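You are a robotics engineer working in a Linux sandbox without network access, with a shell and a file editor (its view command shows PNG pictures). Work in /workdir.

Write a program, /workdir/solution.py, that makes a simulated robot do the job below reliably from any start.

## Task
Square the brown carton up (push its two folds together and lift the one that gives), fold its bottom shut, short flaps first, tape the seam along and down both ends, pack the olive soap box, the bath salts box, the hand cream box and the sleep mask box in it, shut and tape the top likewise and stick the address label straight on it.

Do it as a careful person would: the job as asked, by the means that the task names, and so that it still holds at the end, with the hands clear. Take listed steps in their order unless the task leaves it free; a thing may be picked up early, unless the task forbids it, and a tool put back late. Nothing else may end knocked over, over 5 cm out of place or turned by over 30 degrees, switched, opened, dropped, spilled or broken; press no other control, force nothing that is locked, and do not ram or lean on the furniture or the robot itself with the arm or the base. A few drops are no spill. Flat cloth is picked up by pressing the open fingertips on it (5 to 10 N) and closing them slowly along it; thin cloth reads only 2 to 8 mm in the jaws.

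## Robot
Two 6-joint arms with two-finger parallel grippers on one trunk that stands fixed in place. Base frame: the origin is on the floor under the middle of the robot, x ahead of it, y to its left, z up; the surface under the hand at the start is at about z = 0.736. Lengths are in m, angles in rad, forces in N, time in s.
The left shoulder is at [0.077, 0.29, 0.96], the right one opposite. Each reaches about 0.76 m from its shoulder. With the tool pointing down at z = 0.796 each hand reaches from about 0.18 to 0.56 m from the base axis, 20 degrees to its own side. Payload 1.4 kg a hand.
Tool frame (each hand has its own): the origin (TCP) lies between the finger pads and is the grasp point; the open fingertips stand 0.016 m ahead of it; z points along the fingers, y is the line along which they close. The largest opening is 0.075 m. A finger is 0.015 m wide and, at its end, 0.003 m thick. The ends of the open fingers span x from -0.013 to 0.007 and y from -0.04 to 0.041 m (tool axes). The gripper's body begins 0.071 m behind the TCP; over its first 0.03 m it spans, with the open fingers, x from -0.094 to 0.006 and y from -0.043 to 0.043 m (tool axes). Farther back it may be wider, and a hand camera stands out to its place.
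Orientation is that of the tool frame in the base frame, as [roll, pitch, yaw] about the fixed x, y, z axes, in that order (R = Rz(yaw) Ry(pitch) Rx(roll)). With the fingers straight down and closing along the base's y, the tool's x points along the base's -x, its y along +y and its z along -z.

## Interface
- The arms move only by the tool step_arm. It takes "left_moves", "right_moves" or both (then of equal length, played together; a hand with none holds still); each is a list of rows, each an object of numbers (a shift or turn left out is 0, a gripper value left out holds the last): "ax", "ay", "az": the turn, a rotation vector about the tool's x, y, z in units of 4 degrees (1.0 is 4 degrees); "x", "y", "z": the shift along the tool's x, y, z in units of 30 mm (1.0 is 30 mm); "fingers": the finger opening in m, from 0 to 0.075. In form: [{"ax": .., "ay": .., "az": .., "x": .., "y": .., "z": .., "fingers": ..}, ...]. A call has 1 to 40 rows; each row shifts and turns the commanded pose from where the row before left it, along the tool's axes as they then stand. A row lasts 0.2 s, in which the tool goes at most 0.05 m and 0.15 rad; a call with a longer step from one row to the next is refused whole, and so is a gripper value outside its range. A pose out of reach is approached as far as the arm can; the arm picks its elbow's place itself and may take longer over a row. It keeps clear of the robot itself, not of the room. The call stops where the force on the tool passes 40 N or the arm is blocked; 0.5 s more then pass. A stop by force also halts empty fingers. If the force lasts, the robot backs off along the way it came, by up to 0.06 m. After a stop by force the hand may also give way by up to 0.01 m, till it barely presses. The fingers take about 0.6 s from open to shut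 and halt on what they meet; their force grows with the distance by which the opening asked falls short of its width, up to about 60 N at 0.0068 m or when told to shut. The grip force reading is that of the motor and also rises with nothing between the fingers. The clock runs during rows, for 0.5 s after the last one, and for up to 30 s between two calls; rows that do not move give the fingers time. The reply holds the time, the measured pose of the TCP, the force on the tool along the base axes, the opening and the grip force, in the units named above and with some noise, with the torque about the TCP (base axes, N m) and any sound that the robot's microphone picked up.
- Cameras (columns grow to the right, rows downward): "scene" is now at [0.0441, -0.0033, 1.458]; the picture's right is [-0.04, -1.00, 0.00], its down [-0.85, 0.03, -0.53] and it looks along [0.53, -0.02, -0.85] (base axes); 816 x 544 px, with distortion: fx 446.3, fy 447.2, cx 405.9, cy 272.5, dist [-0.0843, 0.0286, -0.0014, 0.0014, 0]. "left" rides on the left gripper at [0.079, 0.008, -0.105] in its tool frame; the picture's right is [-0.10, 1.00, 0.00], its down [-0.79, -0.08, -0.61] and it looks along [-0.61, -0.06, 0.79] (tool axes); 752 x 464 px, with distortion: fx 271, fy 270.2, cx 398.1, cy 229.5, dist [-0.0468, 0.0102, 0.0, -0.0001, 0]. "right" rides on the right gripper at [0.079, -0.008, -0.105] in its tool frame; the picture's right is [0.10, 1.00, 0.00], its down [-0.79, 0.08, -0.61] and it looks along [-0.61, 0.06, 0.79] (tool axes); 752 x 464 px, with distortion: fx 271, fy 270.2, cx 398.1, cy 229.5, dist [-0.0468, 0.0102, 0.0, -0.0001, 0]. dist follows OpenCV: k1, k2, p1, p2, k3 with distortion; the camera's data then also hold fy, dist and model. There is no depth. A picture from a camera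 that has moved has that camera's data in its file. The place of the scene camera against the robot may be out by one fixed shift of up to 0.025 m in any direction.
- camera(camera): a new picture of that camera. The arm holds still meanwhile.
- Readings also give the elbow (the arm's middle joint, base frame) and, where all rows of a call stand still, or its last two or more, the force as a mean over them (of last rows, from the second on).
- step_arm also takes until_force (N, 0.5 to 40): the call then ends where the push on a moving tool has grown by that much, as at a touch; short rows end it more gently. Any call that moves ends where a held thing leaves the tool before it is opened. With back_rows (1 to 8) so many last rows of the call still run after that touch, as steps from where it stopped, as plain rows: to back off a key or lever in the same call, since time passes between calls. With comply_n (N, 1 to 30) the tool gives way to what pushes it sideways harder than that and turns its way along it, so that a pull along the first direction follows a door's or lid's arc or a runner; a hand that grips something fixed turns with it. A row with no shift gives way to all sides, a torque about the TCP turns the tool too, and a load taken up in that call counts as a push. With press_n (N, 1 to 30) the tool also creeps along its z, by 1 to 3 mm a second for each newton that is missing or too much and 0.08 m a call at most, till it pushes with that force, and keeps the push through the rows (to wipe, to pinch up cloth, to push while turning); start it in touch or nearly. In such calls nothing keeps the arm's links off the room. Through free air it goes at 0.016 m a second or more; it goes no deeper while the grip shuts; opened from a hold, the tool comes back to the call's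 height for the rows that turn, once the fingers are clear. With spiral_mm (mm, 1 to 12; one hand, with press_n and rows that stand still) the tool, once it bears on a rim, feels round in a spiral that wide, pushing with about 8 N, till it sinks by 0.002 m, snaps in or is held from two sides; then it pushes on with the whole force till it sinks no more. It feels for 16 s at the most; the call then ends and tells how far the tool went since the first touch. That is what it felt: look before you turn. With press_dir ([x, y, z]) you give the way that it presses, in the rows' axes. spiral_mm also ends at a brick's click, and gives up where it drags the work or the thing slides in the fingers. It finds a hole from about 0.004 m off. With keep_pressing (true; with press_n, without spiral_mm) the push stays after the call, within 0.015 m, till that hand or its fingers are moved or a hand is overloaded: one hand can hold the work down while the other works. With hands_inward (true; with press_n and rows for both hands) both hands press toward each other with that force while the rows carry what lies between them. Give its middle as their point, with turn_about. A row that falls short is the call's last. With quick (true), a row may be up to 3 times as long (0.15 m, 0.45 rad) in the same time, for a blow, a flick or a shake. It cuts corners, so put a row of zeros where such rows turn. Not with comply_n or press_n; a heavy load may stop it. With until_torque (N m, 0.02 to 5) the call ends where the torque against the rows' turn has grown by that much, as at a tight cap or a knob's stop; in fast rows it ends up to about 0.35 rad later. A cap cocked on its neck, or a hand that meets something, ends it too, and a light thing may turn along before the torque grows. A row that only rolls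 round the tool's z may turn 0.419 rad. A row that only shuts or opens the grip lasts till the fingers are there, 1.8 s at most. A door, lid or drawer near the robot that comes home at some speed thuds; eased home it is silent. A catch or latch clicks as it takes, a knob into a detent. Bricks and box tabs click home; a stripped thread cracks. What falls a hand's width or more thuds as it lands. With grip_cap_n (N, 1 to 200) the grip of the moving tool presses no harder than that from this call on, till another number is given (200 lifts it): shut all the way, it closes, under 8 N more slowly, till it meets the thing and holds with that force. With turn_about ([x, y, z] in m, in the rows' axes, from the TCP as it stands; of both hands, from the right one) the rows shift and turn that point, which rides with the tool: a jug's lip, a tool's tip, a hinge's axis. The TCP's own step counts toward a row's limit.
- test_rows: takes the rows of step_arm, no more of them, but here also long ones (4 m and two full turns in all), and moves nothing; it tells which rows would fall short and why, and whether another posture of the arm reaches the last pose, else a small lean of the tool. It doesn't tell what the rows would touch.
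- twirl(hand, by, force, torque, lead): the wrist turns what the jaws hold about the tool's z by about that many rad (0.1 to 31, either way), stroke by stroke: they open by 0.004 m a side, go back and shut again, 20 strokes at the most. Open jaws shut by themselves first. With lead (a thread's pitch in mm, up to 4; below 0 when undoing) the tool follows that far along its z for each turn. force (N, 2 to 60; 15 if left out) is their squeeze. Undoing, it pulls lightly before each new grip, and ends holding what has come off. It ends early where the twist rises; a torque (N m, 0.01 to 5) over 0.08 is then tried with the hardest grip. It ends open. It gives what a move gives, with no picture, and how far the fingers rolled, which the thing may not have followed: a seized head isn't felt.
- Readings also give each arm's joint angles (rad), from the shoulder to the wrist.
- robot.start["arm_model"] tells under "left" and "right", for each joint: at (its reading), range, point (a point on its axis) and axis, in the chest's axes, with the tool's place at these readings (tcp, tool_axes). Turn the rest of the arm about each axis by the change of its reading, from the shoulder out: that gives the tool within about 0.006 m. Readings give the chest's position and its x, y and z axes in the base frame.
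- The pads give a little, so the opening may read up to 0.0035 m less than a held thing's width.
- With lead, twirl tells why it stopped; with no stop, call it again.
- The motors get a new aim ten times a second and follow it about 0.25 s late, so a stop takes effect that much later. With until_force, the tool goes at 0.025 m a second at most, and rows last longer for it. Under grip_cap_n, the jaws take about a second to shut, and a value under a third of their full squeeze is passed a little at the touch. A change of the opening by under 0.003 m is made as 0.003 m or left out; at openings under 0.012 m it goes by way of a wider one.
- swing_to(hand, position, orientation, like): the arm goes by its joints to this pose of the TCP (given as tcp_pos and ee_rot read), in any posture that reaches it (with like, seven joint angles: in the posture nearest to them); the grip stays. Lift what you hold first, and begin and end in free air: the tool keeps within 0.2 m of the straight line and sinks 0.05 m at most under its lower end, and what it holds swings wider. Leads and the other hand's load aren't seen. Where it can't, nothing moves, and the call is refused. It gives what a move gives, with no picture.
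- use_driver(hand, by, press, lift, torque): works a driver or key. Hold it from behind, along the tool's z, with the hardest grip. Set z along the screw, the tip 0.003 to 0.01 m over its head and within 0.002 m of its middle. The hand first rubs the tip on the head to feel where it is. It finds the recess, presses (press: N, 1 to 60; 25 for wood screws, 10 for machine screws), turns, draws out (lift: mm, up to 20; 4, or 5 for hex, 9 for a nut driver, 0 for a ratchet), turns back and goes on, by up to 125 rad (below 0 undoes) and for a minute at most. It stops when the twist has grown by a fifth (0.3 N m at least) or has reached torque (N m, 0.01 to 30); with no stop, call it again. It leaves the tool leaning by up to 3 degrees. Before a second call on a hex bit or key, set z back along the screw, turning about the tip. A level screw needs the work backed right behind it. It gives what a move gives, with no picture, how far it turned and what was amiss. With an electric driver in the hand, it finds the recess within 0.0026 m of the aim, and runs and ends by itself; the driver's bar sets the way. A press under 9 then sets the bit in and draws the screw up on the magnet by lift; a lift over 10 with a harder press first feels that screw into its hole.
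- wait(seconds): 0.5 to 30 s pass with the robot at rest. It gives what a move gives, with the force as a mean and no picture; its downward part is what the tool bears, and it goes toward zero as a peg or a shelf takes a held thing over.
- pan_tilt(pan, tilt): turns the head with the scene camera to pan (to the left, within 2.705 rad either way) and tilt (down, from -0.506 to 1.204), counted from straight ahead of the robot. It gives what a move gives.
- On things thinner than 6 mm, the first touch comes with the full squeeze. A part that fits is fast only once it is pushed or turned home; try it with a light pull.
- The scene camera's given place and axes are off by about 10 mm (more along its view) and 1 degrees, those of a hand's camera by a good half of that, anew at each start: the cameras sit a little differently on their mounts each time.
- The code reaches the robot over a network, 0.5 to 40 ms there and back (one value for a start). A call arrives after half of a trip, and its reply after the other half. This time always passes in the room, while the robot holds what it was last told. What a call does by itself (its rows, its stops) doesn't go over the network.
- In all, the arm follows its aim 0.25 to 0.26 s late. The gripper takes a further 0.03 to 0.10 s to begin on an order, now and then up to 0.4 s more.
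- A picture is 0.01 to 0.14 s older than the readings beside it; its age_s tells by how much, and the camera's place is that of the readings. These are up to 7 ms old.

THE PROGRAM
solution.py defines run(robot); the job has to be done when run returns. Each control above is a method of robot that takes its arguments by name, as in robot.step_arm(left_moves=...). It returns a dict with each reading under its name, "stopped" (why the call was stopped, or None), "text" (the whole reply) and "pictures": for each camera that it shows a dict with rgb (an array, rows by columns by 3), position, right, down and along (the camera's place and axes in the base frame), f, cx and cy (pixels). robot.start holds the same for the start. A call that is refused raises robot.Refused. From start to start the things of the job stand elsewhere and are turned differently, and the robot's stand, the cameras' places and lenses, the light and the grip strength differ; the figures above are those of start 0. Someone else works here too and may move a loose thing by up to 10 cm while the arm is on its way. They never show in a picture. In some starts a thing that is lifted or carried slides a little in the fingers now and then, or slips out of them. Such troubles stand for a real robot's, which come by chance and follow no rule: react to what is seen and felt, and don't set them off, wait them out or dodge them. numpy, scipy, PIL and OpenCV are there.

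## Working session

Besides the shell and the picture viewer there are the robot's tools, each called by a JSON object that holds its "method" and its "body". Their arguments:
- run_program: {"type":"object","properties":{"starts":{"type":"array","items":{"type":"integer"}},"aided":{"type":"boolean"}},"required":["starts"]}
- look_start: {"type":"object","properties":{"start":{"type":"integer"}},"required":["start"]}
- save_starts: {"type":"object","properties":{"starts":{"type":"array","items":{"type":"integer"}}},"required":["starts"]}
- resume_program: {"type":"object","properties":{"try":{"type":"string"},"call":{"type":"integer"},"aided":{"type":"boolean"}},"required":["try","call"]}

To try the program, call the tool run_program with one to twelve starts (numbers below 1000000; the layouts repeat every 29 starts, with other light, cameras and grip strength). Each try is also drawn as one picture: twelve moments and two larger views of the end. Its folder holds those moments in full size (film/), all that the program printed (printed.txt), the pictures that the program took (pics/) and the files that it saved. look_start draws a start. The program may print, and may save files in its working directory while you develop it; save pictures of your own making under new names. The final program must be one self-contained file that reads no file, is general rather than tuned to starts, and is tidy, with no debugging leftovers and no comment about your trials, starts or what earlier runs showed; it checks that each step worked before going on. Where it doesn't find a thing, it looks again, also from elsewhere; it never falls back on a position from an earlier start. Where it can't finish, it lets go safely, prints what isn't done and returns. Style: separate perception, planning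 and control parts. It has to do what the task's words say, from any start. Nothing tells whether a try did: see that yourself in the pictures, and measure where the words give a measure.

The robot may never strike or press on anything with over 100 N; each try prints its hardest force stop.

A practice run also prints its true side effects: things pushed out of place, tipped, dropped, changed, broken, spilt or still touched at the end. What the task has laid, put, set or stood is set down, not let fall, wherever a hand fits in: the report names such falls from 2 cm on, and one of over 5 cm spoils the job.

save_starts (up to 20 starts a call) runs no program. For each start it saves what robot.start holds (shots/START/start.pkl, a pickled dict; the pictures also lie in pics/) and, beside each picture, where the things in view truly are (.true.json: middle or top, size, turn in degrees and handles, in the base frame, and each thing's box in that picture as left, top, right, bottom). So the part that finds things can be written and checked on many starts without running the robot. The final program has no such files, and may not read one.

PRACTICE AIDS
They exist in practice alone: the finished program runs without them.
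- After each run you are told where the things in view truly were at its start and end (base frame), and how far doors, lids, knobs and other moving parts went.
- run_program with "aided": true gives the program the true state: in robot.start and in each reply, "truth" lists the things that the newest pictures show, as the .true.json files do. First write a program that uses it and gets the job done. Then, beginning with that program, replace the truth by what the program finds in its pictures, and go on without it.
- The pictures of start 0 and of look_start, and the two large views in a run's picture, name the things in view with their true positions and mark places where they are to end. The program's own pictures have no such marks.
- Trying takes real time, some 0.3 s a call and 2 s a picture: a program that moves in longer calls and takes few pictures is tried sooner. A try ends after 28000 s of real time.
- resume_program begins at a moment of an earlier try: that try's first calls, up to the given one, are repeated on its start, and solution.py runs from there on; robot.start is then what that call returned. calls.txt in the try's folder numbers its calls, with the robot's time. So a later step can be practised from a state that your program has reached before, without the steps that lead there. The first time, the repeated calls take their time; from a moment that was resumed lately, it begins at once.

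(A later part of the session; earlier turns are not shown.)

```bash
cd /workdir && for s in 51 54 55; do echo == $s; grep -v ERR runs/089_start$s/log.txt | cut -c1-130; done; grep -n "lay_gun\|take_gun\|tape:" runs/089_start5[145]/trace.txt | cut -c1-100 | sed 's/runs.089_start//;s/.trace.txt:[0-9]*:/ /;s/ C\[.*//'
```

```text
== 51
== step 1 at call 54 t 108 cpu 20
> #54 move_gun (0.38 -0.55 28) 
> #70 open_up (0.46 -0.16 -76) 
> #107 stand_up (0.37 -0.13 -80) 
== step 2 at call 145 t 286 cpu 52
> #145 tuck (0.37 -0.12 -89) 
> #167 fold (0.42 -0.16 -55) 
> #206 tape (0.41 -0.16 -56) 
  #235 heard: rip
  #236 heard: rip
  #240 heard: rip
  #241 heard: rip
  #242 heard: rip
  #246 heard: rip, rip
  #247 heard: rip, rip
  #248 heard: rip
  #250 heard: rip
  #254 heard: rip
  #256 heard: rip
  #257 heard: snap
tape shares [1.0, 1.0, 1.0]
== step 3 at call 273 t 499 cpu 66
> #273 shift_shut (0.40 -0.18 -72) 
> #295 lay_down (0.38 -0.12 -92) 
> #315 set_upright (0.38 -0.22 -98) 
== step 4 at call 335 t 627 cpu 96
> #335 move_box (0.38 -0.02 -4) 
> #354 pack (-0.05 0.05 0) 
== step 5 at call 380 t 699 cpu 105
> #380 move_box (0.38 -0.02 -4) 
> #401 pack (0.05 0.05 180) 
== step 6 at call 425 t 779 cpu 114
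> #425 move_box (0.39 -0.02 -17) 
> #442 pack (-0.05 -0.03 0) 
== step 7 at call 463 t 843 cpu 120
> #463 move_box (0.38 -0.02 -4) 
> #485 pack (0.05 -0.02 180) 
== step 8 at call 505 t 915 cpu 126
> #505 tuck (0.37 -0.22 -98) 
> #527 fold (0.42 -0.15 -55) 
> #564 tape (0.40 -0.17 -61) 
  #591 heard: rip
  #592 heard: snap, rip
  #593 heard: rip
  #597 heard: rip
  #598 heard: rip
  #603 heard: rip
  #604 heard: rip, rip
  #605 heard: rip
  #607 heard: rip
  #611 heard: rip
  #612 heard: rip
  #613 heard: snap, rip
  #614 heard: snap
Trouble with shutting and taping the top: the right hand has slipped or is caught.
> #639 shift_shut (0.41 -0.19 -65) -8 lay_gun:372 r.things, 1 tape:395 r.things
> #660 tape (0.41 -0.18 -62) -8 lay_gun:372 r.things, 1 tape:395 r.things
Trouble with shutting and taping the top: the arms have no room for it.
> #669 shift_shut (0.41 -0.19 -65) -10 lay_gun:372 r.things, 0 tape:395 r.things
> #691 tape (0.41 -0.18 -62) -10 lay_gun:372 r.things, 0 tape:395 r.things
Trouble with shutting and taping the top: the arms have no room for it.
> #700 shift_shut (0.40 -0.19 -65) -9 lay_gun:372 r.things, 1 tape:395 r.things
> #722 tape (0.40 -0.19 -62) -9 lay_gun:372 r.things, 1 tape:395 r.things
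  #749 heard: rip
  #750 heard: snap, rip
  #755 heard: rip
  #756 heard: rip
  #759 heard: rip, rip
  #760 heard: rip, rip
  #761 heard: rip
  #763 heard: rip
  #767 heard: rip
  #768 heard: rip
  #769 heard: snap, rip
  #770 heard: snap
tape shares [None, 1.0, 1.0]
== step 9 at call 787 t 1380 cpu 205
> #787 take_label  
> #798 lay_label  
> #819 smooth_label  
== step 10 at call 828 t 1464 cpu 207
> #828 move_gun (0.55 -0.40 1) 
== step 11 at call 843 t 1492 cpu 209
== 54
== step 1 at call 54 t 104 cpu 21
> #54 move_gun (0.37 -0.61 27) 
> #71 open_up (0.49 -0.28 -94) 
> #102 move_box (0.38 0.28 59) 
> #125 stand_up (0.38 -0.12 -83) 
  #135 stopped in row 2 (left hand): the held thing left the tool; the commanded pose is now the measured one
== step 2 at call 167 t 332 cpu 77
> #167 tuck (0.38 -0.11 -84) 
> #189 fold (0.43 -0.17 -55) 
> #228 tape (0.42 -0.17 -55) 
  #256 heard: rip
  #261 heard: rip
  #262 heard: rip
  #267 heard: rip, rip
  #268 heard: rip, rip
  #269 heard: rip
  #271 heard: rip
  #275 heard: rip
  #276 heard: rip
  #277 heard: rip
  #278 heard: snap
  #283 heard: thud | stopped in row 35 (right hand): the held thing left the tool; the commanded pose is now the measured one
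Trouble with shutting and taping the bottom: an arm was stopped: stopped in row 35 (right hand): the held thing left the tool; the
> #309 move_gun (0.46 -0.59 41) -37 take_gun:362 r.reach, -35 take_gun:365 r.reach
Trouble with shutting and taping the bottom: the arms have no room for it.
> #330 move_gun (0.46 -0.59 41) -36 take_gun:362 r.reach, -34 take_gun:365 r.reach
Trouble with shutting and taping the bottom: the arms have no room for it.
> #351 move_gun (0.46 -0.58 39) -35 take_gun:362 r.reach, -33 take_gun:365 r.reach
Trouble with shutting and taping the bottom: the arms have no room for it.
== step end at call 354 t 547 cpu 104
== 55
== step 1 at call 54 t 108 cpu 20
> #54 open_up (0.46 -0.17 -90) 
> #87 stand_up (0.38 -0.14 -81) 
== step 2 at call 124 t 237 cpu 41
> #124 move_gun (0.43 -0.54 33) 
> #138 tuck (0.37 -0.14 -91) 
> #160 fold (0.43 -0.16 -55) 
> #201 tape (0.42 -0.16 -56) 
  #231 heard: rip
  #236 heard: rip
  #237 heard: rip
  #238 heard: rip
  #242 heard: rip, rip
  #243 heard: rip, rip
  #244 heard: rip, rip
  #246 heard: rip
  #250 heard: rip
  #251 heard: rip
  #252 heard: rip
  #253 heard: snap
tape shares [1.0, 1.0, 1.0]
== step 3 at call 270 t 475 cpu 56
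> #270 lay_down (0.40 -0.14 -93) 
> #290 set_upright (0.40 -0.19 -92) 
== step 4 at call 310 t 557 cpu 69
> #310 pack (-0.04 0.05 0) 
  #322 stopped in row 6 (right hand): the held thing left the tool; the commanded pose is now the measured one
Trouble with packing the olive soap box: an arm was stopped: stopped in row 6 (right hand): the held thing left the tool; the comm
> #359 pack (-0.03 0.06 0) 
== step 5 at call 386 t 674 cpu 80
> #386 move_box (0.38 -0.01 -3) 
> #408 pack (0.04 0.05 180) 
== step 6 at call 432 t 761 cpu 91
> #432 move_box (0.38 -0.02 -4) 
> #453 pack (-0.05 -0.02 0) 
== step 7 at call 477 t 842 cpu 98
> #477 move_box (0.38 -0.01 -3) 
> #498 pack (0.04 -0.02 180) 
== step 8 at call 521 t 918 cpu 106
> #521 tuck (0.42 -0.19 -96) 
> #543 fold (0.43 -0.16 -57) 
> #583 tape (0.43 -0.15 -57) 
  #632 heard: rip
  #635 heard: snap
Trouble with shutting and taping the top: the right hand has slipped or is caught.
> #661 move_gun (0.42 -0.56 32) 1 take_gun:365 r.things
> #678 tape (0.43 -0.16 -56) 
  #707 heard: rip
  #708 heard: snap, rip
  #709 heard: rip
  #712 heard: rip
  #714 heard: rip
  #719 heard: rip
  #720 heard: rip, rip
  #721 heard: rip
  #723 heard: rip
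  #727 heard: rip
  #729 heard: rip, snap, rip
  #730 heard: snap
tape shares [1.0, 1.0, 1.0]
== step 9 at call 747 t 1256 cpu 126
> #747 take_label  
> #758 lay_label  
> #778 smooth_label  
== step 10 at call 788 t 1340 cpu 128
> #788 move_gun (0.57 -0.51 -12) 
== step 11 at call 805 t 1367 cpu 129
51 #55 take_gun:362 r lag[-3 3 -3] P[0 0 1] w60.1
51 #56 take_gun:362 r lag[1 -1 0] P[0 0 1] w60.1
51 #59 take_gun:365 r lag[0 -2 2] P[0 0 0] w60.1
51 #60 take_gun:365 r lag[0 -1 -1] P[0 0 1] w60.1
51 #61 take_gun:365 r lag[-3 0 -2] P[0 0 1] w60.1
51 #62 take_gun:366 r lag[-3 1 -2] P[0 0 1] w21.8
51 #64 lay_gun:372 r lag[-1 -4 2] P[1 0 0] w21.8
51 #65 lay_gun:373 r lag[-3 -1 -1] P[0 0 0] w56.8
51 #66 lay_gun:375 r lag[-1 -2 2] P[1 0 -2] w56.8
51 #207 take_gun:362 r lag[-2 2 -1] P[0 0 1] w59.6
51 #208 take_gun:362 r lag[0 1 -1] P[0 0 1] w59.6
51 #209 take_gun:362 r lag[0 -1 -1] P[0 0 1] w59.6
51 #212 take_gun:365 r lag[-2 -3 1] P[0 0 0] w59.6
51 #213 take_gun:365 r lag[0 0 -1] P[0 0 1] w59.6
51 #214 take_gun:366 r lag[1 1 -2] P[0 0 1] w21.8
51 #215 tape:395 r lag[3 6 1] P[0 0 0] w21.8
51 #216 run_tape:416 r lag[-1 1 2] P[0 0 0] w21.8
51 #217 run_tape:416 r lag[1 -1 -2] P[0 0 0] w21.8
51 #218 run_tape:416 r lag[0 1 -1] P[0 0 -1] w21.8
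51 #222 run_tape:421 l lag[-1 -2 -1] P[0 0 0] w75.0
51 #223 run_tape:421 l lag[2 0 -2] P[0 1 1] w75.0
51 #224 run_tape:421 l lag[-1 1 0] P[0 0 0] w75.0
51 #227 run_tape:425 l lag[-3 4 -3] P[0 0 -4] w75.0
51 #228 run_tape:426 l lag[-7 2 5] P[2 -2 -14] w34.4
51 #231 run_tape:430 r lag[-1 0 0] P[0 0 -1] w21.8
51 #232 run_tape:430 r lag[2 -1 1] P[0 0 -1] w21.8
51 #233 run_tape:430 r lag[-3 1 1] P[0 0 -1] w21.8
51 #234 run_tape:431 l lag[-5 3 5] P[3 -4 -14] w34.4 r lag[-3 0 2] P[-2 
51 #235 run_tape:432 r lag[-1 1 -3] P[-2 5 -1] w21.8
51 #236 run_tape:434 r lag[-1 1 -2] P[-2 4 0] w21.8
51 #237 run_tape:435 l lag[-7 2 5] P[2 -2 -14] w34.6 r lag[0 2 0] P[0 0 
51 #238 run_tape:437 r lag[2 -1 4] P[1 0 -1] w21.8
51 #239 run_tape:437 r lag[1 -1 1] P[1 1 -1] w21.8
51 #240 run_tape:438 r lag[3 0 4] P[0 0 -8] w21.8
51 #241 run_tape:439 r lag[8 -8 4] P[-1 0 -7] w21.8
51 #242 run_tape:441 l lag[0 1 0] P[-1 1 1] w35.0
51 #243 run_tape:444 l lag[3 1 -2] P[0 0 0] w0.0
51 #244 run_tape:444 l lag[-1 -1 -1] P[0 0 1] w0.0
51 #245 run_tape:444 l lag[1 1 2] P[0 0 0] w0.0
51 #246 run_tape:446 r lag[0 -1 5] P[1 1 -9] w21.8
51 #247 run_tape:446 r lag[1 -1 5] P[0 1 -8] w21.8
51 #248 run_tape:446 r lag[1 -3 5] P[0 1 -8] w21.8
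51 #249 run_tape:447 l lag[-1 -1 2] P[0 1 -11] w0.0
51 #250 run_tape:448 r lag[-2 1 4] P[2 1 -9] w21.8
51 #251 run_tape:449 r lag[0 0 2] P[1 1 -2] w21.8
51 #252 run_tape:450 r lag[-4 2 -8] P[0 0 0] w21.8
51 #253 run_tape:451 r lag[-1 3 -1] P[1 0 0] w21.8
51 #254 run_tape:453 l lag[-3 0 1] P[-2 3 -11] w0.0 r lag[-3 4 1] P[6 -4
51 #255 run_tape:453 l lag[-3 0 1] P[-2 3 -11] w0.0 r lag[-3 5 1] P[5 -4
51 #256 run_tape:453 l lag[-3 0 1] P[-2 3 -11] w0.0 r lag[-2 6 -1] P[4 -
51 #257 run_tape:453 l lag[-3 0 1] P[-2 3 -11] w0.0 r lag[-1 3 1] P[3 -4
51 #258 run_tape:453 l lag[-3 0 1] P[-2 3 -11] w0.0 r lag[1 6 8] P[5 -3 
51 #259 run_tape:454 l lag[-2 -1 2] P[0 1 -9] w0.0 r lag[-2 -5 -5] P[-1 
51 #260 run_tape:455 l lag[-2 -1 0] P[0 0 1] w0.0
51 #261 run_tape:456 l lag[0 1 -1] P[0 0 0] w0.0
51 #262 tape:397 r lag[-1 0 1] P[1 0 0] w21.8
51 #263 tape:397 r lag[0 -1 0] P[1 0 0] w21.8
51 #264 lay_gun:372 r lag[1 -3 2] P[1 0 -1] w21.8
51 #265 lay_gun:373 r lag[-2 -1 -1] P[0 0 1] w56.8
51 #266 lay_gun:375 r lag[-1 -1 0] P[0 0 0] w56.8
51 #565 take_gun:362 r lag[2 0 1] P[0 0 0] w60.2
51 #566 take_gun:362 r lag[1 -1 -1] P[0 0 0] w60.2
51 #569 take_gun:365 r lag[-3 2 -1] P[0 0 1] w60.2
51 #570 take_gun:365 r lag[1 1 0] P[0 0 0] w60.2
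51 #571 take_gun:365 r lag[1 -2 -1] P[0 0 0] w60.2
51 #572 take_gun:366 r lag[1 -2 -1] P[0 0 0] w21.8
51 #573 tape:395 r lag[0 -4 2] P[1 0 -1] w21.8
51 #574 run_tape:416 r lag[2 -2 2] P[1 1 -1] w21.8
51 #575 run_tape:416 r lag[0 0 -1] P[0 0 -1] w21.8
51 #579 run_tape:421 l lag[1 1 -4] P[-1 1 1] w75.0
51 #580 run_tape:421 l lag[-1 1 -2] P[0 1 1] w75.0
51 #581 run_tape:421 l lag[1 -1 5] P[0 0 0] w75.0
51 #584 run_tape:425 l lag[-4 1 0] P[0 0 -4] w75.0
51 #585 run_tape:426 l lag[-8 1 7] P[2 -3 -15] w34.4
51 #588 run_tape:430 r lag[-1 3 2] P[0 0 0] w21.8
51 #589 run_tape:430 r lag[1 -2 -2] P[1 1 -1] w21.8
51 #590 run_tape:430 r lag[-3 2 -2] P[0 0 0] w21.8
51 #591 run_tape:431 l lag[-8 2 7] P[4 -6 -15] w34.4 r lag[-4 -1 2] P[-1
51 #592 run_tape:432 r lag[-1 1 -3] P[-1 6 -1] w21.8
51 #593 run_tape:434 r lag[0 2 -2] P[-2 4 -1] w21.8
51 #594 run_tape:435 l lag[-8 2 6] P[2 -3 -15] w34.6 r lag[0 3 1] P[0 0 
51 #595 run_tape:437 r lag[1 1 2] P[1 1 -1] w21.8
51 #596 run_tape:437 r lag[0 0 1] P[1 1 -1] w21.8
51 #597 run_tape:438 r lag[2 -1 5] P[1 1 -9] w21.8
51 #598 run_tape:439 r lag[7 -9 5] P[2 2 -11] w21.8
51 #599 run_tape:441 l lag[1 -2 4] P[-1 1 1] w35.0
51 #600 run_tape:444 l lag[1 2 0] P[0 0 0] w0.0
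51 #601 run_tape:444 l lag[-2 0 -1] P[0 0 0] w0.0
51 #602 run_tape:444 l lag[2 -2 1] P[0 0 0] w0.0
51 #603 run_tape:446 r lag[1 -2 5] P[1 2 -9] w21.8
51 #604 run_tape:446 r lag[-1 -2 5] P[2 1 -10] w21.8
51 #605 run_tape:446 r lag[2 -2 5] P[-3 0 -6] w21.8
51 #606 run_tape:447 l lag[2 -4 1] P[0 0 -12] w0.0
51 #607 run_tape:448 r lag[0 0 4] P[-2 0 -6] w21.8
51 #608 run_tape:449 r lag[-1 -1 2] P[-3 0 0] w21.8
51 #609 run_tape:450 r lag[-6 2 -7] P[-1 0 1] w21.8
51 #610 run_tape:451 r lag[-2 1 -2] P[0 0 -1] w21.8
51 #611 run_tape:453 l lag[2 -3 1] P[-1 2 -12] w0.0 r lag[-2 1 3] P[4 -4
51 #612 run_tape:453 l lag[2 -3 1] P[-1 2 -12] w0.0 r lag[1 3 0] P[4 -4 
51 #613 run_tape:453 l lag[2 -3 1] P[-1 2 -12] w0.0 r lag[-1 3 0] P[3 -4
51 #614 run_tape:453 l lag[2 -3 1] P[-1 2 -12] w0.0 r lag[-2 3 1] P[3 -4
51 #615 run_tape:453 l lag[2 -3 1] P[-1 2 -12] w0.0 r lag[3 8 8] P[3 -4 
51 #616 run_tape:454 l lag[2 -4 2] P[0 0 -10] w0.0 r lag[-4 -1 -9] P[-1 
51 #617 run_tape:455 l lag[2 -2 -1] P[0 0 0] w0.0
51 #618 run_tape:456 l lag[0 0 -3] P[-1 1 0] w0.0
51 #619 tape:397 r lag[-1 0 1] P[0 0 0] w21.8
51 #620 tape:397 r lag[1 0 -1] P[0 0 0] w21.8
51 #621 lay_gun:372 r lag[16 -5 33] P[1 0 -4] w21.8
51 #723 take_gun:362 r lag[3 -2 1] P[0 0 -1] w60.2
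51 #724 take_gun:362 r lag[-2 2 -3] P[0 0 0] w60.2
51 #725 take_gun:362 r lag[1 -1 5] P[0 0 -1] w60.2
51 #728 take_gun:365 r lag[0 -1 5] P[0 0 -1] w60.2
51 #729 take_gun:365 r lag[-1 1 -1] P[0 0 -1] w60.2
51 #730 take_gun:365 r lag[0 0 0] P[0 0 -1] w60.2
51 #731 take_gun:366 r lag[1 0 0] P[1 0 -1] w21.8
51 #732 tape:395 r lag[2 -1 -1] P[1 0 0] w21.8
51 #733 run_tape:416 r lag[1 -1 2] P[1 1 -1] w21.8
51 #734 run_tape:416 r lag[0 -1 -2] P[1 1 -1] w21.8
51 #735 run_tape:416 r lag[-1 2 2] P[1 0 -1] w21.8
51 #739 run_tape:421 l lag[-1 -1 0] P[0 0 0] w75.0
51 #742 run_tape:425 l lag[3 -7 11] P[0 -1 -2] w75.0
51 #743 run_tape:426 l lag[3 -8 9] P[0 1 -12] w35.0
51 #746 run_tape:430 r lag[2 1 5] P[0 0 -1] w21.8
51 #747 run_tape:430 r lag[-1 -1 -1] P[1 1 -1] w21.8
51 #748 run_tape:430 r lag[0 1 0] P[0 0 -1] w21.8
51 #749 run_tape:431 l lag[5 -12 9] P[0 0 -10] w35.0 r lag[0 0 1] P[-1 6
51 #750 run_tape:432 r lag[0 1 -1] P[-1 5 -2] w21.8
51 #751 run_tape:434 r lag[-2 1 -3] P[-1 4 -1] w21.8
51 #752 run_tape:435 l lag[5 -12 9] P[-2 3 -10] w35.0 r lag[0 2 0] P[1 1
51 #753 run_tape:437 r lag[3 -1 4] P[1 1 -2] w21.8
51 #754 run_tape:437 r lag[4 -1 4] P[1 1 -2] w21.8
51 #755 run_tape:438 r lag[6 -2 7] P[2 2 -11] w21.8
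51 #756 run_tape:439 r lag[10 -11 7] P[2 2 -11] w21.8
51 #757 run_tape:441 l lag[0 0 -1] P[0 0 1] w35.0
51 #758 run_tape:444 l lag[1 1 0] P[0 0 0] w0.0
51 #759 run_tape:446 r lag[0 -3 7] P[5 4 -14] w21.8
51 #760 run_tape:446 r lag[0 -2 7] P[3 2 -11] w21.8
51 #761 run_tape:446 r lag[-1 -4 6] P[1 1 -10] w21.8
51 #762 run_tape:447 l lag[5 -4 3] P[0 0 -12] w0.0
51 #763 run_tape:448 r lag[-1 -4 6] P[1 1 -8] w21.8
51 #764 run_tape:449 r lag[-1 -3 3] P[0 1 -2] w21.8
51 #765 run_tape:450 r lag[-9 2 -11] P[1 0 -1] w21.8
51 #766 run_tape:451 r lag[-1 -1 -3] P[-1 0 0] w21.8
51 #767 run_tape:453 l lag[3 -2 3] P[-1 2 -13] w0.0 r lag[-1 2 0] P[3 -4
51 #768 run_tape:453 l lag[3 -2 3] P[-1 2 -13] w0.0 r lag[0 3 -1] P[2 -4
51 #769 run_tape:453 l lag[3 -2 3] P[-1 2 -13] w0.0 r lag[-1 3 0] P[1 -4
51 #770 run_tape:453 l lag[3 -2 3] P[-1 2 -13] w0.0 r lag[-1 2 2] P[4 -4
51 #771 run_tape:453 l lag[3 -2 3] P[-1 2 -13] w0.0 r lag[3 7 10] P[4 -4
51 #772 run_tape:454 l lag[4 -3 3] P[0 0 -10] w0.0 r lag[-3 -1 -5] P[0 0
51 #773 run_tape:455 l lag[1 0 0] P[0 0 0] w0.0
51 #774 run_tape:456 l lag[1 1 0] P[0 0 0] w0.0
51 #775 tape:397 r lag[0 -4 4] P[2 0 -1] w21.8
51 #776 tape:397 r lag[0 1 -4] P[1 0 0] w21.8
51 #777 tape:397 r lag[-2 2 -2] P[1 0 -1] w21.8
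51 #778 lay_gun:372 r lag[5 -2 11] P[1 0 -1] w21.8
51 #779 lay_gun:373 r lag[3 -1 2] P[0 0 -1] w56.8
51 #780 lay_gun:375 r lag[2 0 3] P[0 0 -2] w56.8
51 #829 take_gun:362 r lag[3 -2 2] P[0 0 -1] w59.5
51 #830 take_gun:362 r lag[0 1 -1] P[0 0 -1] w59.5
51 #833 take_gun:365 r lag[0 2 0] P[0 0 -1] w59.5
51 #834 take_gun:365 r lag[-1 -1 0] P[0 0 -1] w59.5
51 #835 take_gun:366 r lag[0 -1 -1] P[0 0 0] w21.8
51 #837 lay_gun:372 r lag[0 0 4] P[0 0 0] w21.8
51 #838 lay_gun:373 r lag[0 0 2] P[1 0 -1] w56.8
51 #839 lay_gun:375 r lag[3 0 4] P[2 0 -3] w56.8
54 #55 take_gun:362 r lag[0 -2 -1] P[0 0 0] w60.5
54 #56 take_gun:362 r lag[-3 3 -5] P[0 0 2] w60.5
54 #57 take_gun:362 r lag[2 -1 3] P[0 0 0] w60.5
54 #60 take_gun:365 r lag[3 -2 5] P[0 0 1] w60.5
54 #61 take_gun:365 r lag[-3 3 -2] P[0 0 1] w60.5
54 #62 take_gun:365 r lag[3 -3 2] P[0 0 0] w60.5
54 #63 take_gun:366 r lag[4 -3 2] P[0 0 0] w21.8
54 #65 lay_gun:372 r lag[3 -4 7] P[0 0 -1] w21.8
54 #66 lay_gun:373 r lag[0 0 0] P[0 0 1] w56.9
54 #67 lay_gun:375 r lag[-1 2 -1] P[0 0 0] w56.9
54 #229 take_gun:362 r lag[0 -4 -5] P[0 0 1] w60.5
54 #230 take_gun:362 r lag[0 2 -2] P[0 0 2] w60.5
54 #231 take_gun:362 r lag[-1 0 2] P[0 0 0] w60.5
54 #234 take_gun:365 r lag[0 -4 3] P[1 0 0] w60.5
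54 #235 take_gun:365 r lag[-1 3 -4] P[0 0 2] w60.5
54 #236 take_gun:365 r lag[2 1 4] P[0 0 1] w60.5
54 #237 take_gun:366 r lag[2 1 4] P[0 0 0] w21.8
54 #238 tape:395 r lag[4 3 3] P[-1 -1 1] w21.8
54 #239 run_tape:416 r lag[-6 1 -7] P[1 1 1] w21.8
54 #240 run_tape:416 r lag[0 0 -2] P[0 0 1] w21.8
54 #241 run_tape:416 r lag[1 2 0] P[0 0 1] w21.8
54 #245 run_tape:421 l lag[-1 -1 -1] P[0 0 0] w74.5
54 #248 run_tape:425 l lag[-3 1 -3] P[0 -1 -5] w74.9
54 #249 run_tape:426 l lag[-5 2 7] P[2 -3 -15] w34.3
54 #252 run_tape:430 r lag[2 -1 2] P[0 0 1] w21.8
54 #253 run_tape:430 r lag[2 0 4] P[0 0 0] w21.8
54 #254 run_tape:430 r lag[-2 1 -4] P[0 0 0] w21.8
54 #255 run_tape:431 l lag[-5 2 7] P[4 -6 -15] w34.3 r lag[-5 2 -3] P[-2
54 #256 run_tape:432 r lag[-4 4 -3] P[-2 4 1] w21.8
54 #257 run_tape:434 r lag[-1 1 -3] P[-2 4 1] w21.8
54 #258 run_tape:435 l lag[-3 4 6] P[2 -3 -15] w34.3 r lag[1 4 1] P[-1 -
54 #259 run_tape:437 r lag[2 0 4] P[0 0 0] w21.8
54 #260 run_tape:437 r lag[0 -1 1] P[0 0 0] w21.8
54 #261 run_tape:438 r lag[4 0 5] P[0 0 -8] w21.8
54 #262 run_tape:439 r lag[7 -10 5] P[0 1 -7] w21.8
54 #263 run_tape:441 l lag[-1 -1 0] P[0 0 0] w34.7
54 #264 run_tape:444 l lag[2 0 -3] P[0 0 0] w0.0
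54 #265 run_tape:444 l lag[0 0 4] P[0 -1 0] w0.0
54 #266 run_tape:444 l lag[-1 1 2] P[0 0 0] w0.0
54 #267 run_tape:446 r lag[-1 -1 4] P[-1 0 -7] w21.8
54 #268 run_tape:446 r lag[-2 -2 4] P[-2 -1 -6] w21.8
54 #269 run_tape:446 r lag[-2 -1 4] P[-2 0 -6] w21.8
54 #270 run_tape:447 l lag[-1 0 0] P[0 0 -12] w0.0
54 #271 run_tape:448 r lag[-3 0 3] P[0 1 -7] w21.8
54 #272 run_tape:449 r lag[-2 -1 0] P[0 0 0] w21.8
54 #273 run_tape:450 r lag[-7 4 -8] P[1 0 0] w21.8
54 #274 run_tape:451 r lag[-2 3 -2] P[2 0 0] w21.8
54 #275 run_tape:453 l lag[-4 0 -1] P[-2 3 -12] w0.0 r lag[0 -3 3] P[5 -
54 #276 run_tape:453 l lag[-4 0 -1] P[-2 3 -12] w0.0 r lag[4 1 1] P[4 -4
54 #277 run_tape:453 l lag[-4 0 -1] P[-2 3 -12] w0.0 r lag[3 0 1] P[4 -4
54 #278 run_tape:453 l lag[-4 0 -1] P[-2 3 -12] w0.0 r lag[-1 -2 -1] P[4
54 #279 run_tape:453 l lag[-4 0 -1] P[-2 3 -12] w0.0 r lag[2 2 5] P[5 -3
54 #280 run_tape:454 l lag[-3 0 0] P[0 0 -10] w0.0 r lag[-4 -3 -5] P[3 0
54 #281 run_tape:455 l lag[-3 0 -2] P[0 0 0] w0.0
54 #282 run_tape:456 l lag[-1 1 2] P[1 -1 0] w0.0
54 #283 tape:397 r lag[56 135 158] P[-15 -17 0] w0.0
55 #125 take_gun:362 r lag[0 0 -1] P[0 0 0] w60.5
55 #128 take_gun:365 r lag[-1 0 -1] P[0 0 1] w60.5
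55 #129 take_gun:365 r lag[0 0 -1] P[0 0 1] w60.5
55 #130 take_gun:366 r lag[2 -1 0] P[0 0 0] w21.7
55 #132 lay_gun:372 r lag[1 -1 2] P[0 0 0] w21.7
55 #133 lay_gun:373 r lag[1 -1 -1] P[0 0 0] w56.8
55 #134 lay_gun:375 r lag[0 0 1] P[0 0 -1] w56.8
55 #202 take_gun:362 r lag[1 0 -2] P[0 0 0] w60.5
55 #203 take_gun:362 r lag[-1 0 -4] P[0 0 2] w60.5
55 #204 take_gun:362 r lag[1 -1 4] P[0 0 0] w60.5
55 #207 take_gun:365 r lag[-1 -1 3] P[0 0 1] w60.5
55 #208 take_gun:365 r lag[-2 3 -3] P[0 0 1] w60.5
55 #209 take_gun:365 r lag[2 -3 -2] P[-1 0 2] w60.5
55 #210 take_gun:366 r lag[0 -1 -2] P[0 0 2] w21.7
55 #211 tape:395 r lag[0 0 5] P[1 0 0] w21.7
55 #212 run_tape:416 r lag[1 -2 1] P[0 0 0] w21.7
55 #213 run_tape:416 r lag[1 0 1] P[0 0 0] w21.7
55 #214 run_tape:416 r lag[-1 0 0] P[0 0 0] w21.7
55 #218 run_tape:421 l lag[-1 1 2] P[0 -1 -1] w75.0
55 #219 run_tape:421 l lag[-1 -1 -2] P[0 0 0] w75.0
55 #220 run_tape:421 l lag[1 0 -2] P[0 0 0] w75.0
55 #223 run_tape:425 l lag[0 2 -5] P[0 0 -4] w75.0
55 #224 run_tape:426 l lag[-1 2 7] P[2 -3 -15] w34.5
55 #227 run_tape:430 r lag[-3 1 -4] P[0 0 1] w21.7
55 #228 run_tape:430 r lag[1 0 3] P[0 0 0] w21.7
55 #229 run_tape:430 r lag[1 1 2] P[0 0 0] w21.7
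55 #230 run_tape:431 l lag[-2 2 7] P[3 -5 -15] w34.5 r lag[-4 2 -2] P[-2
55 #231 run_tape:432 r lag[-2 3 -2] P[-3 4 0] w21.7
55 #232 run_tape:434 r lag[-1 1 -2] P[-2 3 1] w21.7
55 #233 run_tape:435 l lag[-2 2 6] P[2 -2 -15] w34.8 r lag[1 -1 1] P[0 0
55 #234 run_tape:437 r lag[0 1 1] P[0 0 0] w21.7
55 #235 run_tape:437 r lag[2 0 1] P[0 0 0] w21.7
55 #236 run_tape:438 r lag[2 0 3] P[0 0 -8] w21.7
55 #237 run_tape:439 r lag[6 -8 3] P[-1 1 -7] w21.7
55 #238 run_tape:441 l lag[-1 2 0] P[0 0 0] w35.0
55 #239 run_tape:444 l lag[2 2 -2] P[0 -1 0] w0.0
55 #240 run_tape:444 l lag[-1 0 2] P[0 0 0] w0.0
55 #241 run_tape:444 l lag[-1 -1 1] P[0 0 0] w0.0
55 #242 run_tape:446 r lag[0 0 3] P[-1 0 -7] w21.7
55 #243 run_tape:446 r lag[0 -1 2] P[-2 0 -6] w21.7
55 #244 run_tape:446 r lag[3 -4 1] P[-5 -1 -4] w21.7
55 #245 run_tape:447 l lag[-2 -2 2] P[0 0 -12] w0.0
55 #246 run_tape:448 r lag[-1 0 1] P[-2 0 -6] w21.7
55 #247 run_tape:449 r lag[-2 0 0] P[-2 0 1] w21.7
55 #248 run_tape:450 r lag[-4 3 -6] P[-2 -1 1] w21.7
55 #249 run_tape:451 r lag[-1 2 1] P[-1 0 1] w21.7
55 #250 run_tape:453 l lag[-2 -2 1] P[-2 3 -12] w0.0 r lag[-2 0 0] P[4 -
55 #251 run_tape:453 l lag[-2 -2 1] P[-2 3 -12] w0.0 r lag[1 3 1] P[2 -4
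55 #252 run_tape:453 l lag[-2 -2 1] P[-2 3 -12] w0.0 r lag[1 3 -1] P[1 -
55 #253 run_tape:453 l lag[-2 -2 1] P[-2 3 -12] w0.0 r lag[-1 2 1] P[2 -
55 #254 run_tape:453 l lag[-2 -2 1] P[-2 3 -12] w0.0 r lag[0 5 5] P[3 -4
55 #255 run_tape:454 l lag[-3 -3 2] P[0 0 -10] w0.0 r lag[-2 -2 -4] P[-2
55 #256 run_tape:455 l lag[-4 -1 -3] P[0 1 1] w0.0
55 #257 run_tape:456 l lag[-2 1 1] P[1 -1 0] w0.0
55 #258 tape:397 r lag[-1 -2 -2] P[0 0 0] w21.7
55 #259 tape:397 r lag[0 1 -4] P[-1 0 1] w21.7
55 #260 tape:397 r lag[-1 0 -1] P[0 0 0] w21.7
55 #261 lay_gun:372 r lag[0 -3 5] P[0 0 0] w21.7
55 #262 lay_gun:373 r lag[-1 1 -4] P[-1 0 1] w56.8
55 #263 lay_gun:375 r lag[2 1 -1] P[0 0 0] w56.8
55 #584 take_gun:362 r lag[5 -3 -2] P[0 0 0] w59.5
55 #585 take_gun:362 r lag[-3 2 -3] P[0 0 1] w59.5
55 #586 take_gun:362 r lag[1 0 5] P[0 0 -1] w59.5
55 #589 take_gun:365 r lag[1 -1 3] P[0 0 1] w59.5
55 #590 take_gun:365 r lag[-2 1 -1] P[0 0 1] w59.5
55 #591 take_gun:365 r lag[0 1 -1] P[0 0 1] w59.5
55 #592 take_gun:366 r lag[2 0 0] P[0 0 1] w21.7
55 #593 tape:395 r lag[2 2 2] P[-1 0 1] w21.7
55 #594 run_tape:416 r lag[3 -2 -2] P[0 0 0] w21.7
55 #595 run_tape:416 r lag[-1 1 -3] P[0 0 0] w21.7
55 #596 run_tape:416 r lag[-1 0 0] P[0 0 0] w21.7
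55 #600 run_tape:421 l lag[-4 1 -5] P[0 1 1] w75.0
55 #601 run_tape:421 l lag[2 0 1] P[0 1 1] w75.0
55 #602 run_tape:421 l lag[-1 -2 1] P[0 1 1] w75.0
55 #605 run_tape:425 l lag[-6 1 0] P[1 0 -5] w75.0
55 #606 run_tape:426 l lag[-7 1 8] P[3 -3 -16] w34.5
55 #609 run_tape:430 r lag[-4 1 0] P[0 0 1] w21.7
55 #610 run_tape:430 r lag[2 -1 3] P[0 0 0] w21.7
55 #611 run_tape:430 r lag[-2 1 -1] P[0 0 0] w21.7
55 #612 run_tape:431 l lag[-8 0 8] P[4 -6 -16] w34.5 r lag[-4 2 2] P[-2 
55 #613 run_tape:432 r lag[-2 3 -3] P[-3 4 0] w21.7
55 #614 run_tape:434 r lag[-1 2 -1] P[-2 3 1] w21.7
55 #615 run_tape:435 l lag[-1 -7 8] P[0 1 -12] w35.0 r lag[2 -1 -1] P[-1
55 #616 run_tape:437 r lag[3 -1 3] P[0 0 -1] w21.7
55 #617 run_tape:437 r lag[-1 0 -1] P[-1 0 0] w21.7
55 #618 run_tape:438 r lag[0 1 1] P[-1 -1 -6] w21.7
55 #619 run_tape:439 r lag[6 -9 1] P[0 1 -7] w21.7
55 #620 run_tape:441 l lag[-2 -1 3] P[1 0 0] w35.0
55 #621 run_tape:444 l lag[-3 2 -3] P[0 0 0] w0.0
55 #622 run_tape:444 l lag[-3 2 -4] P[0 1 1] w0.0
55 #623 run_tape:444 l lag[3 -2 3] P[0 0 0] w0.0
55 #624 run_tape:446 r lag[4 1 2] P[-4 -2 -3] w21.7
55 #625 run_tape:446 r lag[0 -1 1] P[-6 -2 -2] w21.7
55 #626 run_tape:446 r lag[-2 0 0] P[-6 -2 -2] w21.7
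55 #627 run_tape:447 l lag[2 -4 2] P[0 1 -11] w0.0
55 #628 run_tape:448 r lag[1 -3 0] P[-6 -1 -2] w21.7
55 #629 run_tape:449 r lag[2 2 4] P[-5 -1 3] w21.7
55 #630 run_tape:450 r lag[-7 -3 -9] P[-3 -1 3] w21.7
55 #631 run_tape:451 r lag[-2 1 -1] P[-2 0 1] w21.7
55 #632 run_tape:453 l lag[2 -2 2] P[-2 3 -11] w0.0 r lag[-1 -5 2] P[3 -
55 #633 run_tape:453 l lag[1 -3 2] P[-1 3 -11] w0.0 r lag[4 -2 2] P[1 -4
55 #634 run_tape:453 l lag[1 -3 2] P[-1 3 -11] w0.0 r lag[3 -2 1] P[0 -4
55 #635 run_tape:453 l lag[1 -3 2] P[-1 3 -11] w0.0 r lag[1 -2 -2] P[0 -
55 #636 run_tape:453 l lag[1 -3 2] P[-1 3 -11] w0.0 r lag[3 2 5] P[0 -4 
55 #637 run_tape:454 l lag[2 -4 2] P[0 1 -9] w0.0 r lag[-3 -1 -4] P[-2 0
55 #638 run_tape:455 l lag[-1 -1 1] P[0 1 1] w0.0
55 #639 run_tape:456 l lag[-3 1 -3] P[1 -1 0] w0.0
55 #640 tape:397 r lag[1 -1 -3] P[0 0 1] w21.7
55 #641 tape:397 r lag[-1 2 -5] P[-1 0 1] w21.7
55 #642 tape:397 r lag[1 1 2] P[-1 0 1] w21.7
55 #643 lay_gun:372 r lag[14 -3 33] P[0 0 -2] w21.7
55 #662 take_gun:362 r lag[5 -2 -3] P[0 0 0] w60.2
55 #663 take_gun:362 r lag[-3 1 -4] P[0 0 1] w60.2
55 #664 take_gun:362 r lag[0 0 4] P[0 0 0] w60.2
55 #667 take_gun:365 r lag[0 -1 6] P[0 0 0] w60.2
55 #668 take_gun:365 r lag[0 -1 6] P[0 0 -2] w60.2
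55 #669 take_gun:365 r lag[1 -1 5] P[0 -1 -3] w60.2
55 #670 take_gun:366 r lag[1 -1 3] P[0 -1 -3] w21.7
55 #672 lay_gun:372 r lag[1 1 3] P[1 0 -1] w21.7
55 #673 lay_gun:373 r lag[1 -2 2] P[0 0 -1] w56.8
55 #674 lay_gun:375 r lag[2 -2 0] P[0 0 -1] w56.8
55 #679 take_gun:362 r lag[3 -3 -2] P[0 0 0] w60.2
55 #680 take_gun:362 r lag[-1 0 -3] P[0 0 1] w60.2
55 #681 take_gun:362 r lag[-1 2 2] P[0 0 0] w60.2
55 #684 take_gun:365 r lag[1 0 4] P[0 0 0] w60.2
55 #685 take_gun:365 r lag[-1 1 -2] P[0 0 1] w60.2
55 #686 take_gun:365 r lag[0 -1 0] P[0 0 0] w60.2
55 #687 take_gun:366 r lag[-1 -1 0] P[0 0 0] w21.7
55 #688 tape:395 r lag[1 0 -2] P[-1 0 1] w21.7
55 #689 run_tape:416 r lag[1 -1 -2] P[0 0 0] w21.7
55 #690 run_tape:416 r lag[2 -1 -1] P[0 0 0] w21.7
55 #691 run_tape:416 r lag[-3 1 -3] P[0 0 1] w21.7
55 #695 run_tape:421 l lag[-6 2 -1] P[1 -1 -1] w75.0
55 #696 run_tape:421 l lag[0 1 -4] P[1 0 0] w75.0
55 #697 run_tape:421 l lag[0 -2 0] P[0 0 1] w75.0
55 #700 run_tape:425 l lag[-7 7 -9] P[0 0 -4] w75.0
55 #701 run_tape:426 l lag[-8 5 9] P[5 -6 -19] w34.5
55 #704 run_tape:430 r lag[0 0 2] P[0 0 0] w21.7
55 #705 run_tape:430 r lag[-1 1 -1] P[0 0 0] w21.7
55 #706 run_tape:430 r lag[-3 1 -3] P[0 0 1] w21.7
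55 #707 run_tape:431 l lag[-8 6 8] P[6 -8 -19] w34.5 r lag[-4 1 -1] P[-2
55 #708 run_tape:432 r lag[-2 3 -1] P[-2 4 0] w21.7
55 #709 run_tape:434 r lag[-1 1 -2] P[-2 4 0] w21.7
55 #710 run_tape:435 l lag[-8 5 8] P[4 -6 -19] w34.5 r lag[2 1 0] P[0 0 
55 #711 run_tape:437 r lag[2 -2 2] P[0 0 0] w21.7
55 #712 run_tape:437 r lag[0 -1 -1] P[0 0 0] w21.7
55 #713 run_tape:438 r lag[3 0 3] P[-1 0 -7] w21.7
55 #714 run_tape:439 r lag[6 -7 3] P[-1 0 -7] w21.7
55 #715 run_tape:441 l lag[3 -1 5] P[1 -1 -2] w35.0
55 #716 run_tape:444 l lag[-5 5 -4] P[0 1 0] w0.0
55 #717 run_tape:444 l lag[-1 0 -2] P[0 0 1] w0.0
55 #718 run_tape:444 l lag[2 0 -2] P[0 1 1] w0.0
55 #719 run_tape:446 r lag[0 -1 3] P[-2 0 -6] w21.7
55 #720 run_tape:446 r lag[1 -1 3] P[-4 -1 -4] w21.7
55 #721 run_tape:446 r lag[3 -2 2] P[-9 -2 0] w21.7
55 #722 run_tape:447 l lag[1 -2 2] P[0 1 -11] w0.0
55 #723 run_tape:448 r lag[-1 -3 1] P[-6 -1 -2] w21.7
55 #724 run_tape:449 r lag[-3 -2 -1] P[-5 -1 3] w21.7
55 #725 run_tape:450 r lag[-6 2 -6] P[-3 -1 3] w21.7
55 #726 run_tape:451 r lag[-2 2 -3] P[-1 0 1] w21.7
55 #727 run_tape:453 l lag[0 -2 2] P[-2 3 -11] w0.0 r lag[-1 -4 2] P[3 -
55 #728 run_tape:453 l lag[0 -2 2] P[-2 3 -11] w0.0 r lag[3 -1 1] P[2 -4
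55 #729 run_tape:453 l lag[0 -2 2] P[-2 3 -11] w0.0 r lag[2 -2 2] P[1 -4
55 #730 run_tape:453 l lag[0 -2 2] P[-2 3 -11] w0.0 r lag[0 -2 -1] P[2 -
55 #731 run_tape:453 l lag[0 -2 2] P[-2 3 -11] w0.0 r lag[4 3 5] P[-1 -4
55 #732 run_tape:454 l lag[2 -5 2] P[0 1 -9] w0.0 r lag[-4 -1 -5] P[-1 0
55 #733 run_tape:455 l lag[0 -1 3] P[0 1 1] w0.0
55 #734 run_tape:456 l lag[0 3 -4] P[1 -1 0] w0.0
55 #735 tape:397 r lag[2 0 -5] P[-1 0 1] w21.7
55 #736 tape:397 r lag[1 0 -3] P[-1 -1 1] w21.7
55 #737 tape:397 r lag[0 -1 4] P[-1 0 1] w21.7
55 #738 lay_gun:372 r lag[1 -2 10] P[-1 0 0] w21.7
55 #739 lay_gun:373 r lag[0 0 -6] P[-1 0 2] w56.8
55 #740 lay_gun:375 r lag[1 -2 -1] P[0 0 0] w56.8
55 #789 take_gun:362 r lag[5 -3 -2] P[0 0 0] w60.5
55 #790 take_gun:362 r lag[0 0 -2] P[0 0 0] w60.5
55 #791 take_gun:362 r lag[0 -1 2] P[0 0 0] w60.5
55 #794 take_gun:365 r lag[-3 0 2] P[0 0 1] w60.5
55 #795 take_gun:365 r lag[1 -1 -2] P[0 0 1] w60.5
55 #796 take_gun:365 r lag[-1 3 -3] P[0 0 1] w60.5
55 #797 take_gun:366 r lag[-2 4 -4] P[0 0 2] w21.7
55 #799 lay_gun:372 r lag[2 -1 6] P[0 0 0] w21.7
55 #800 lay_gun:373 r lag[0 0 -5] P[0 0 0] w56.8
55 #801 lay_gun:375 r lag[2 0 -1] P[0 0 -1] w56.8
```

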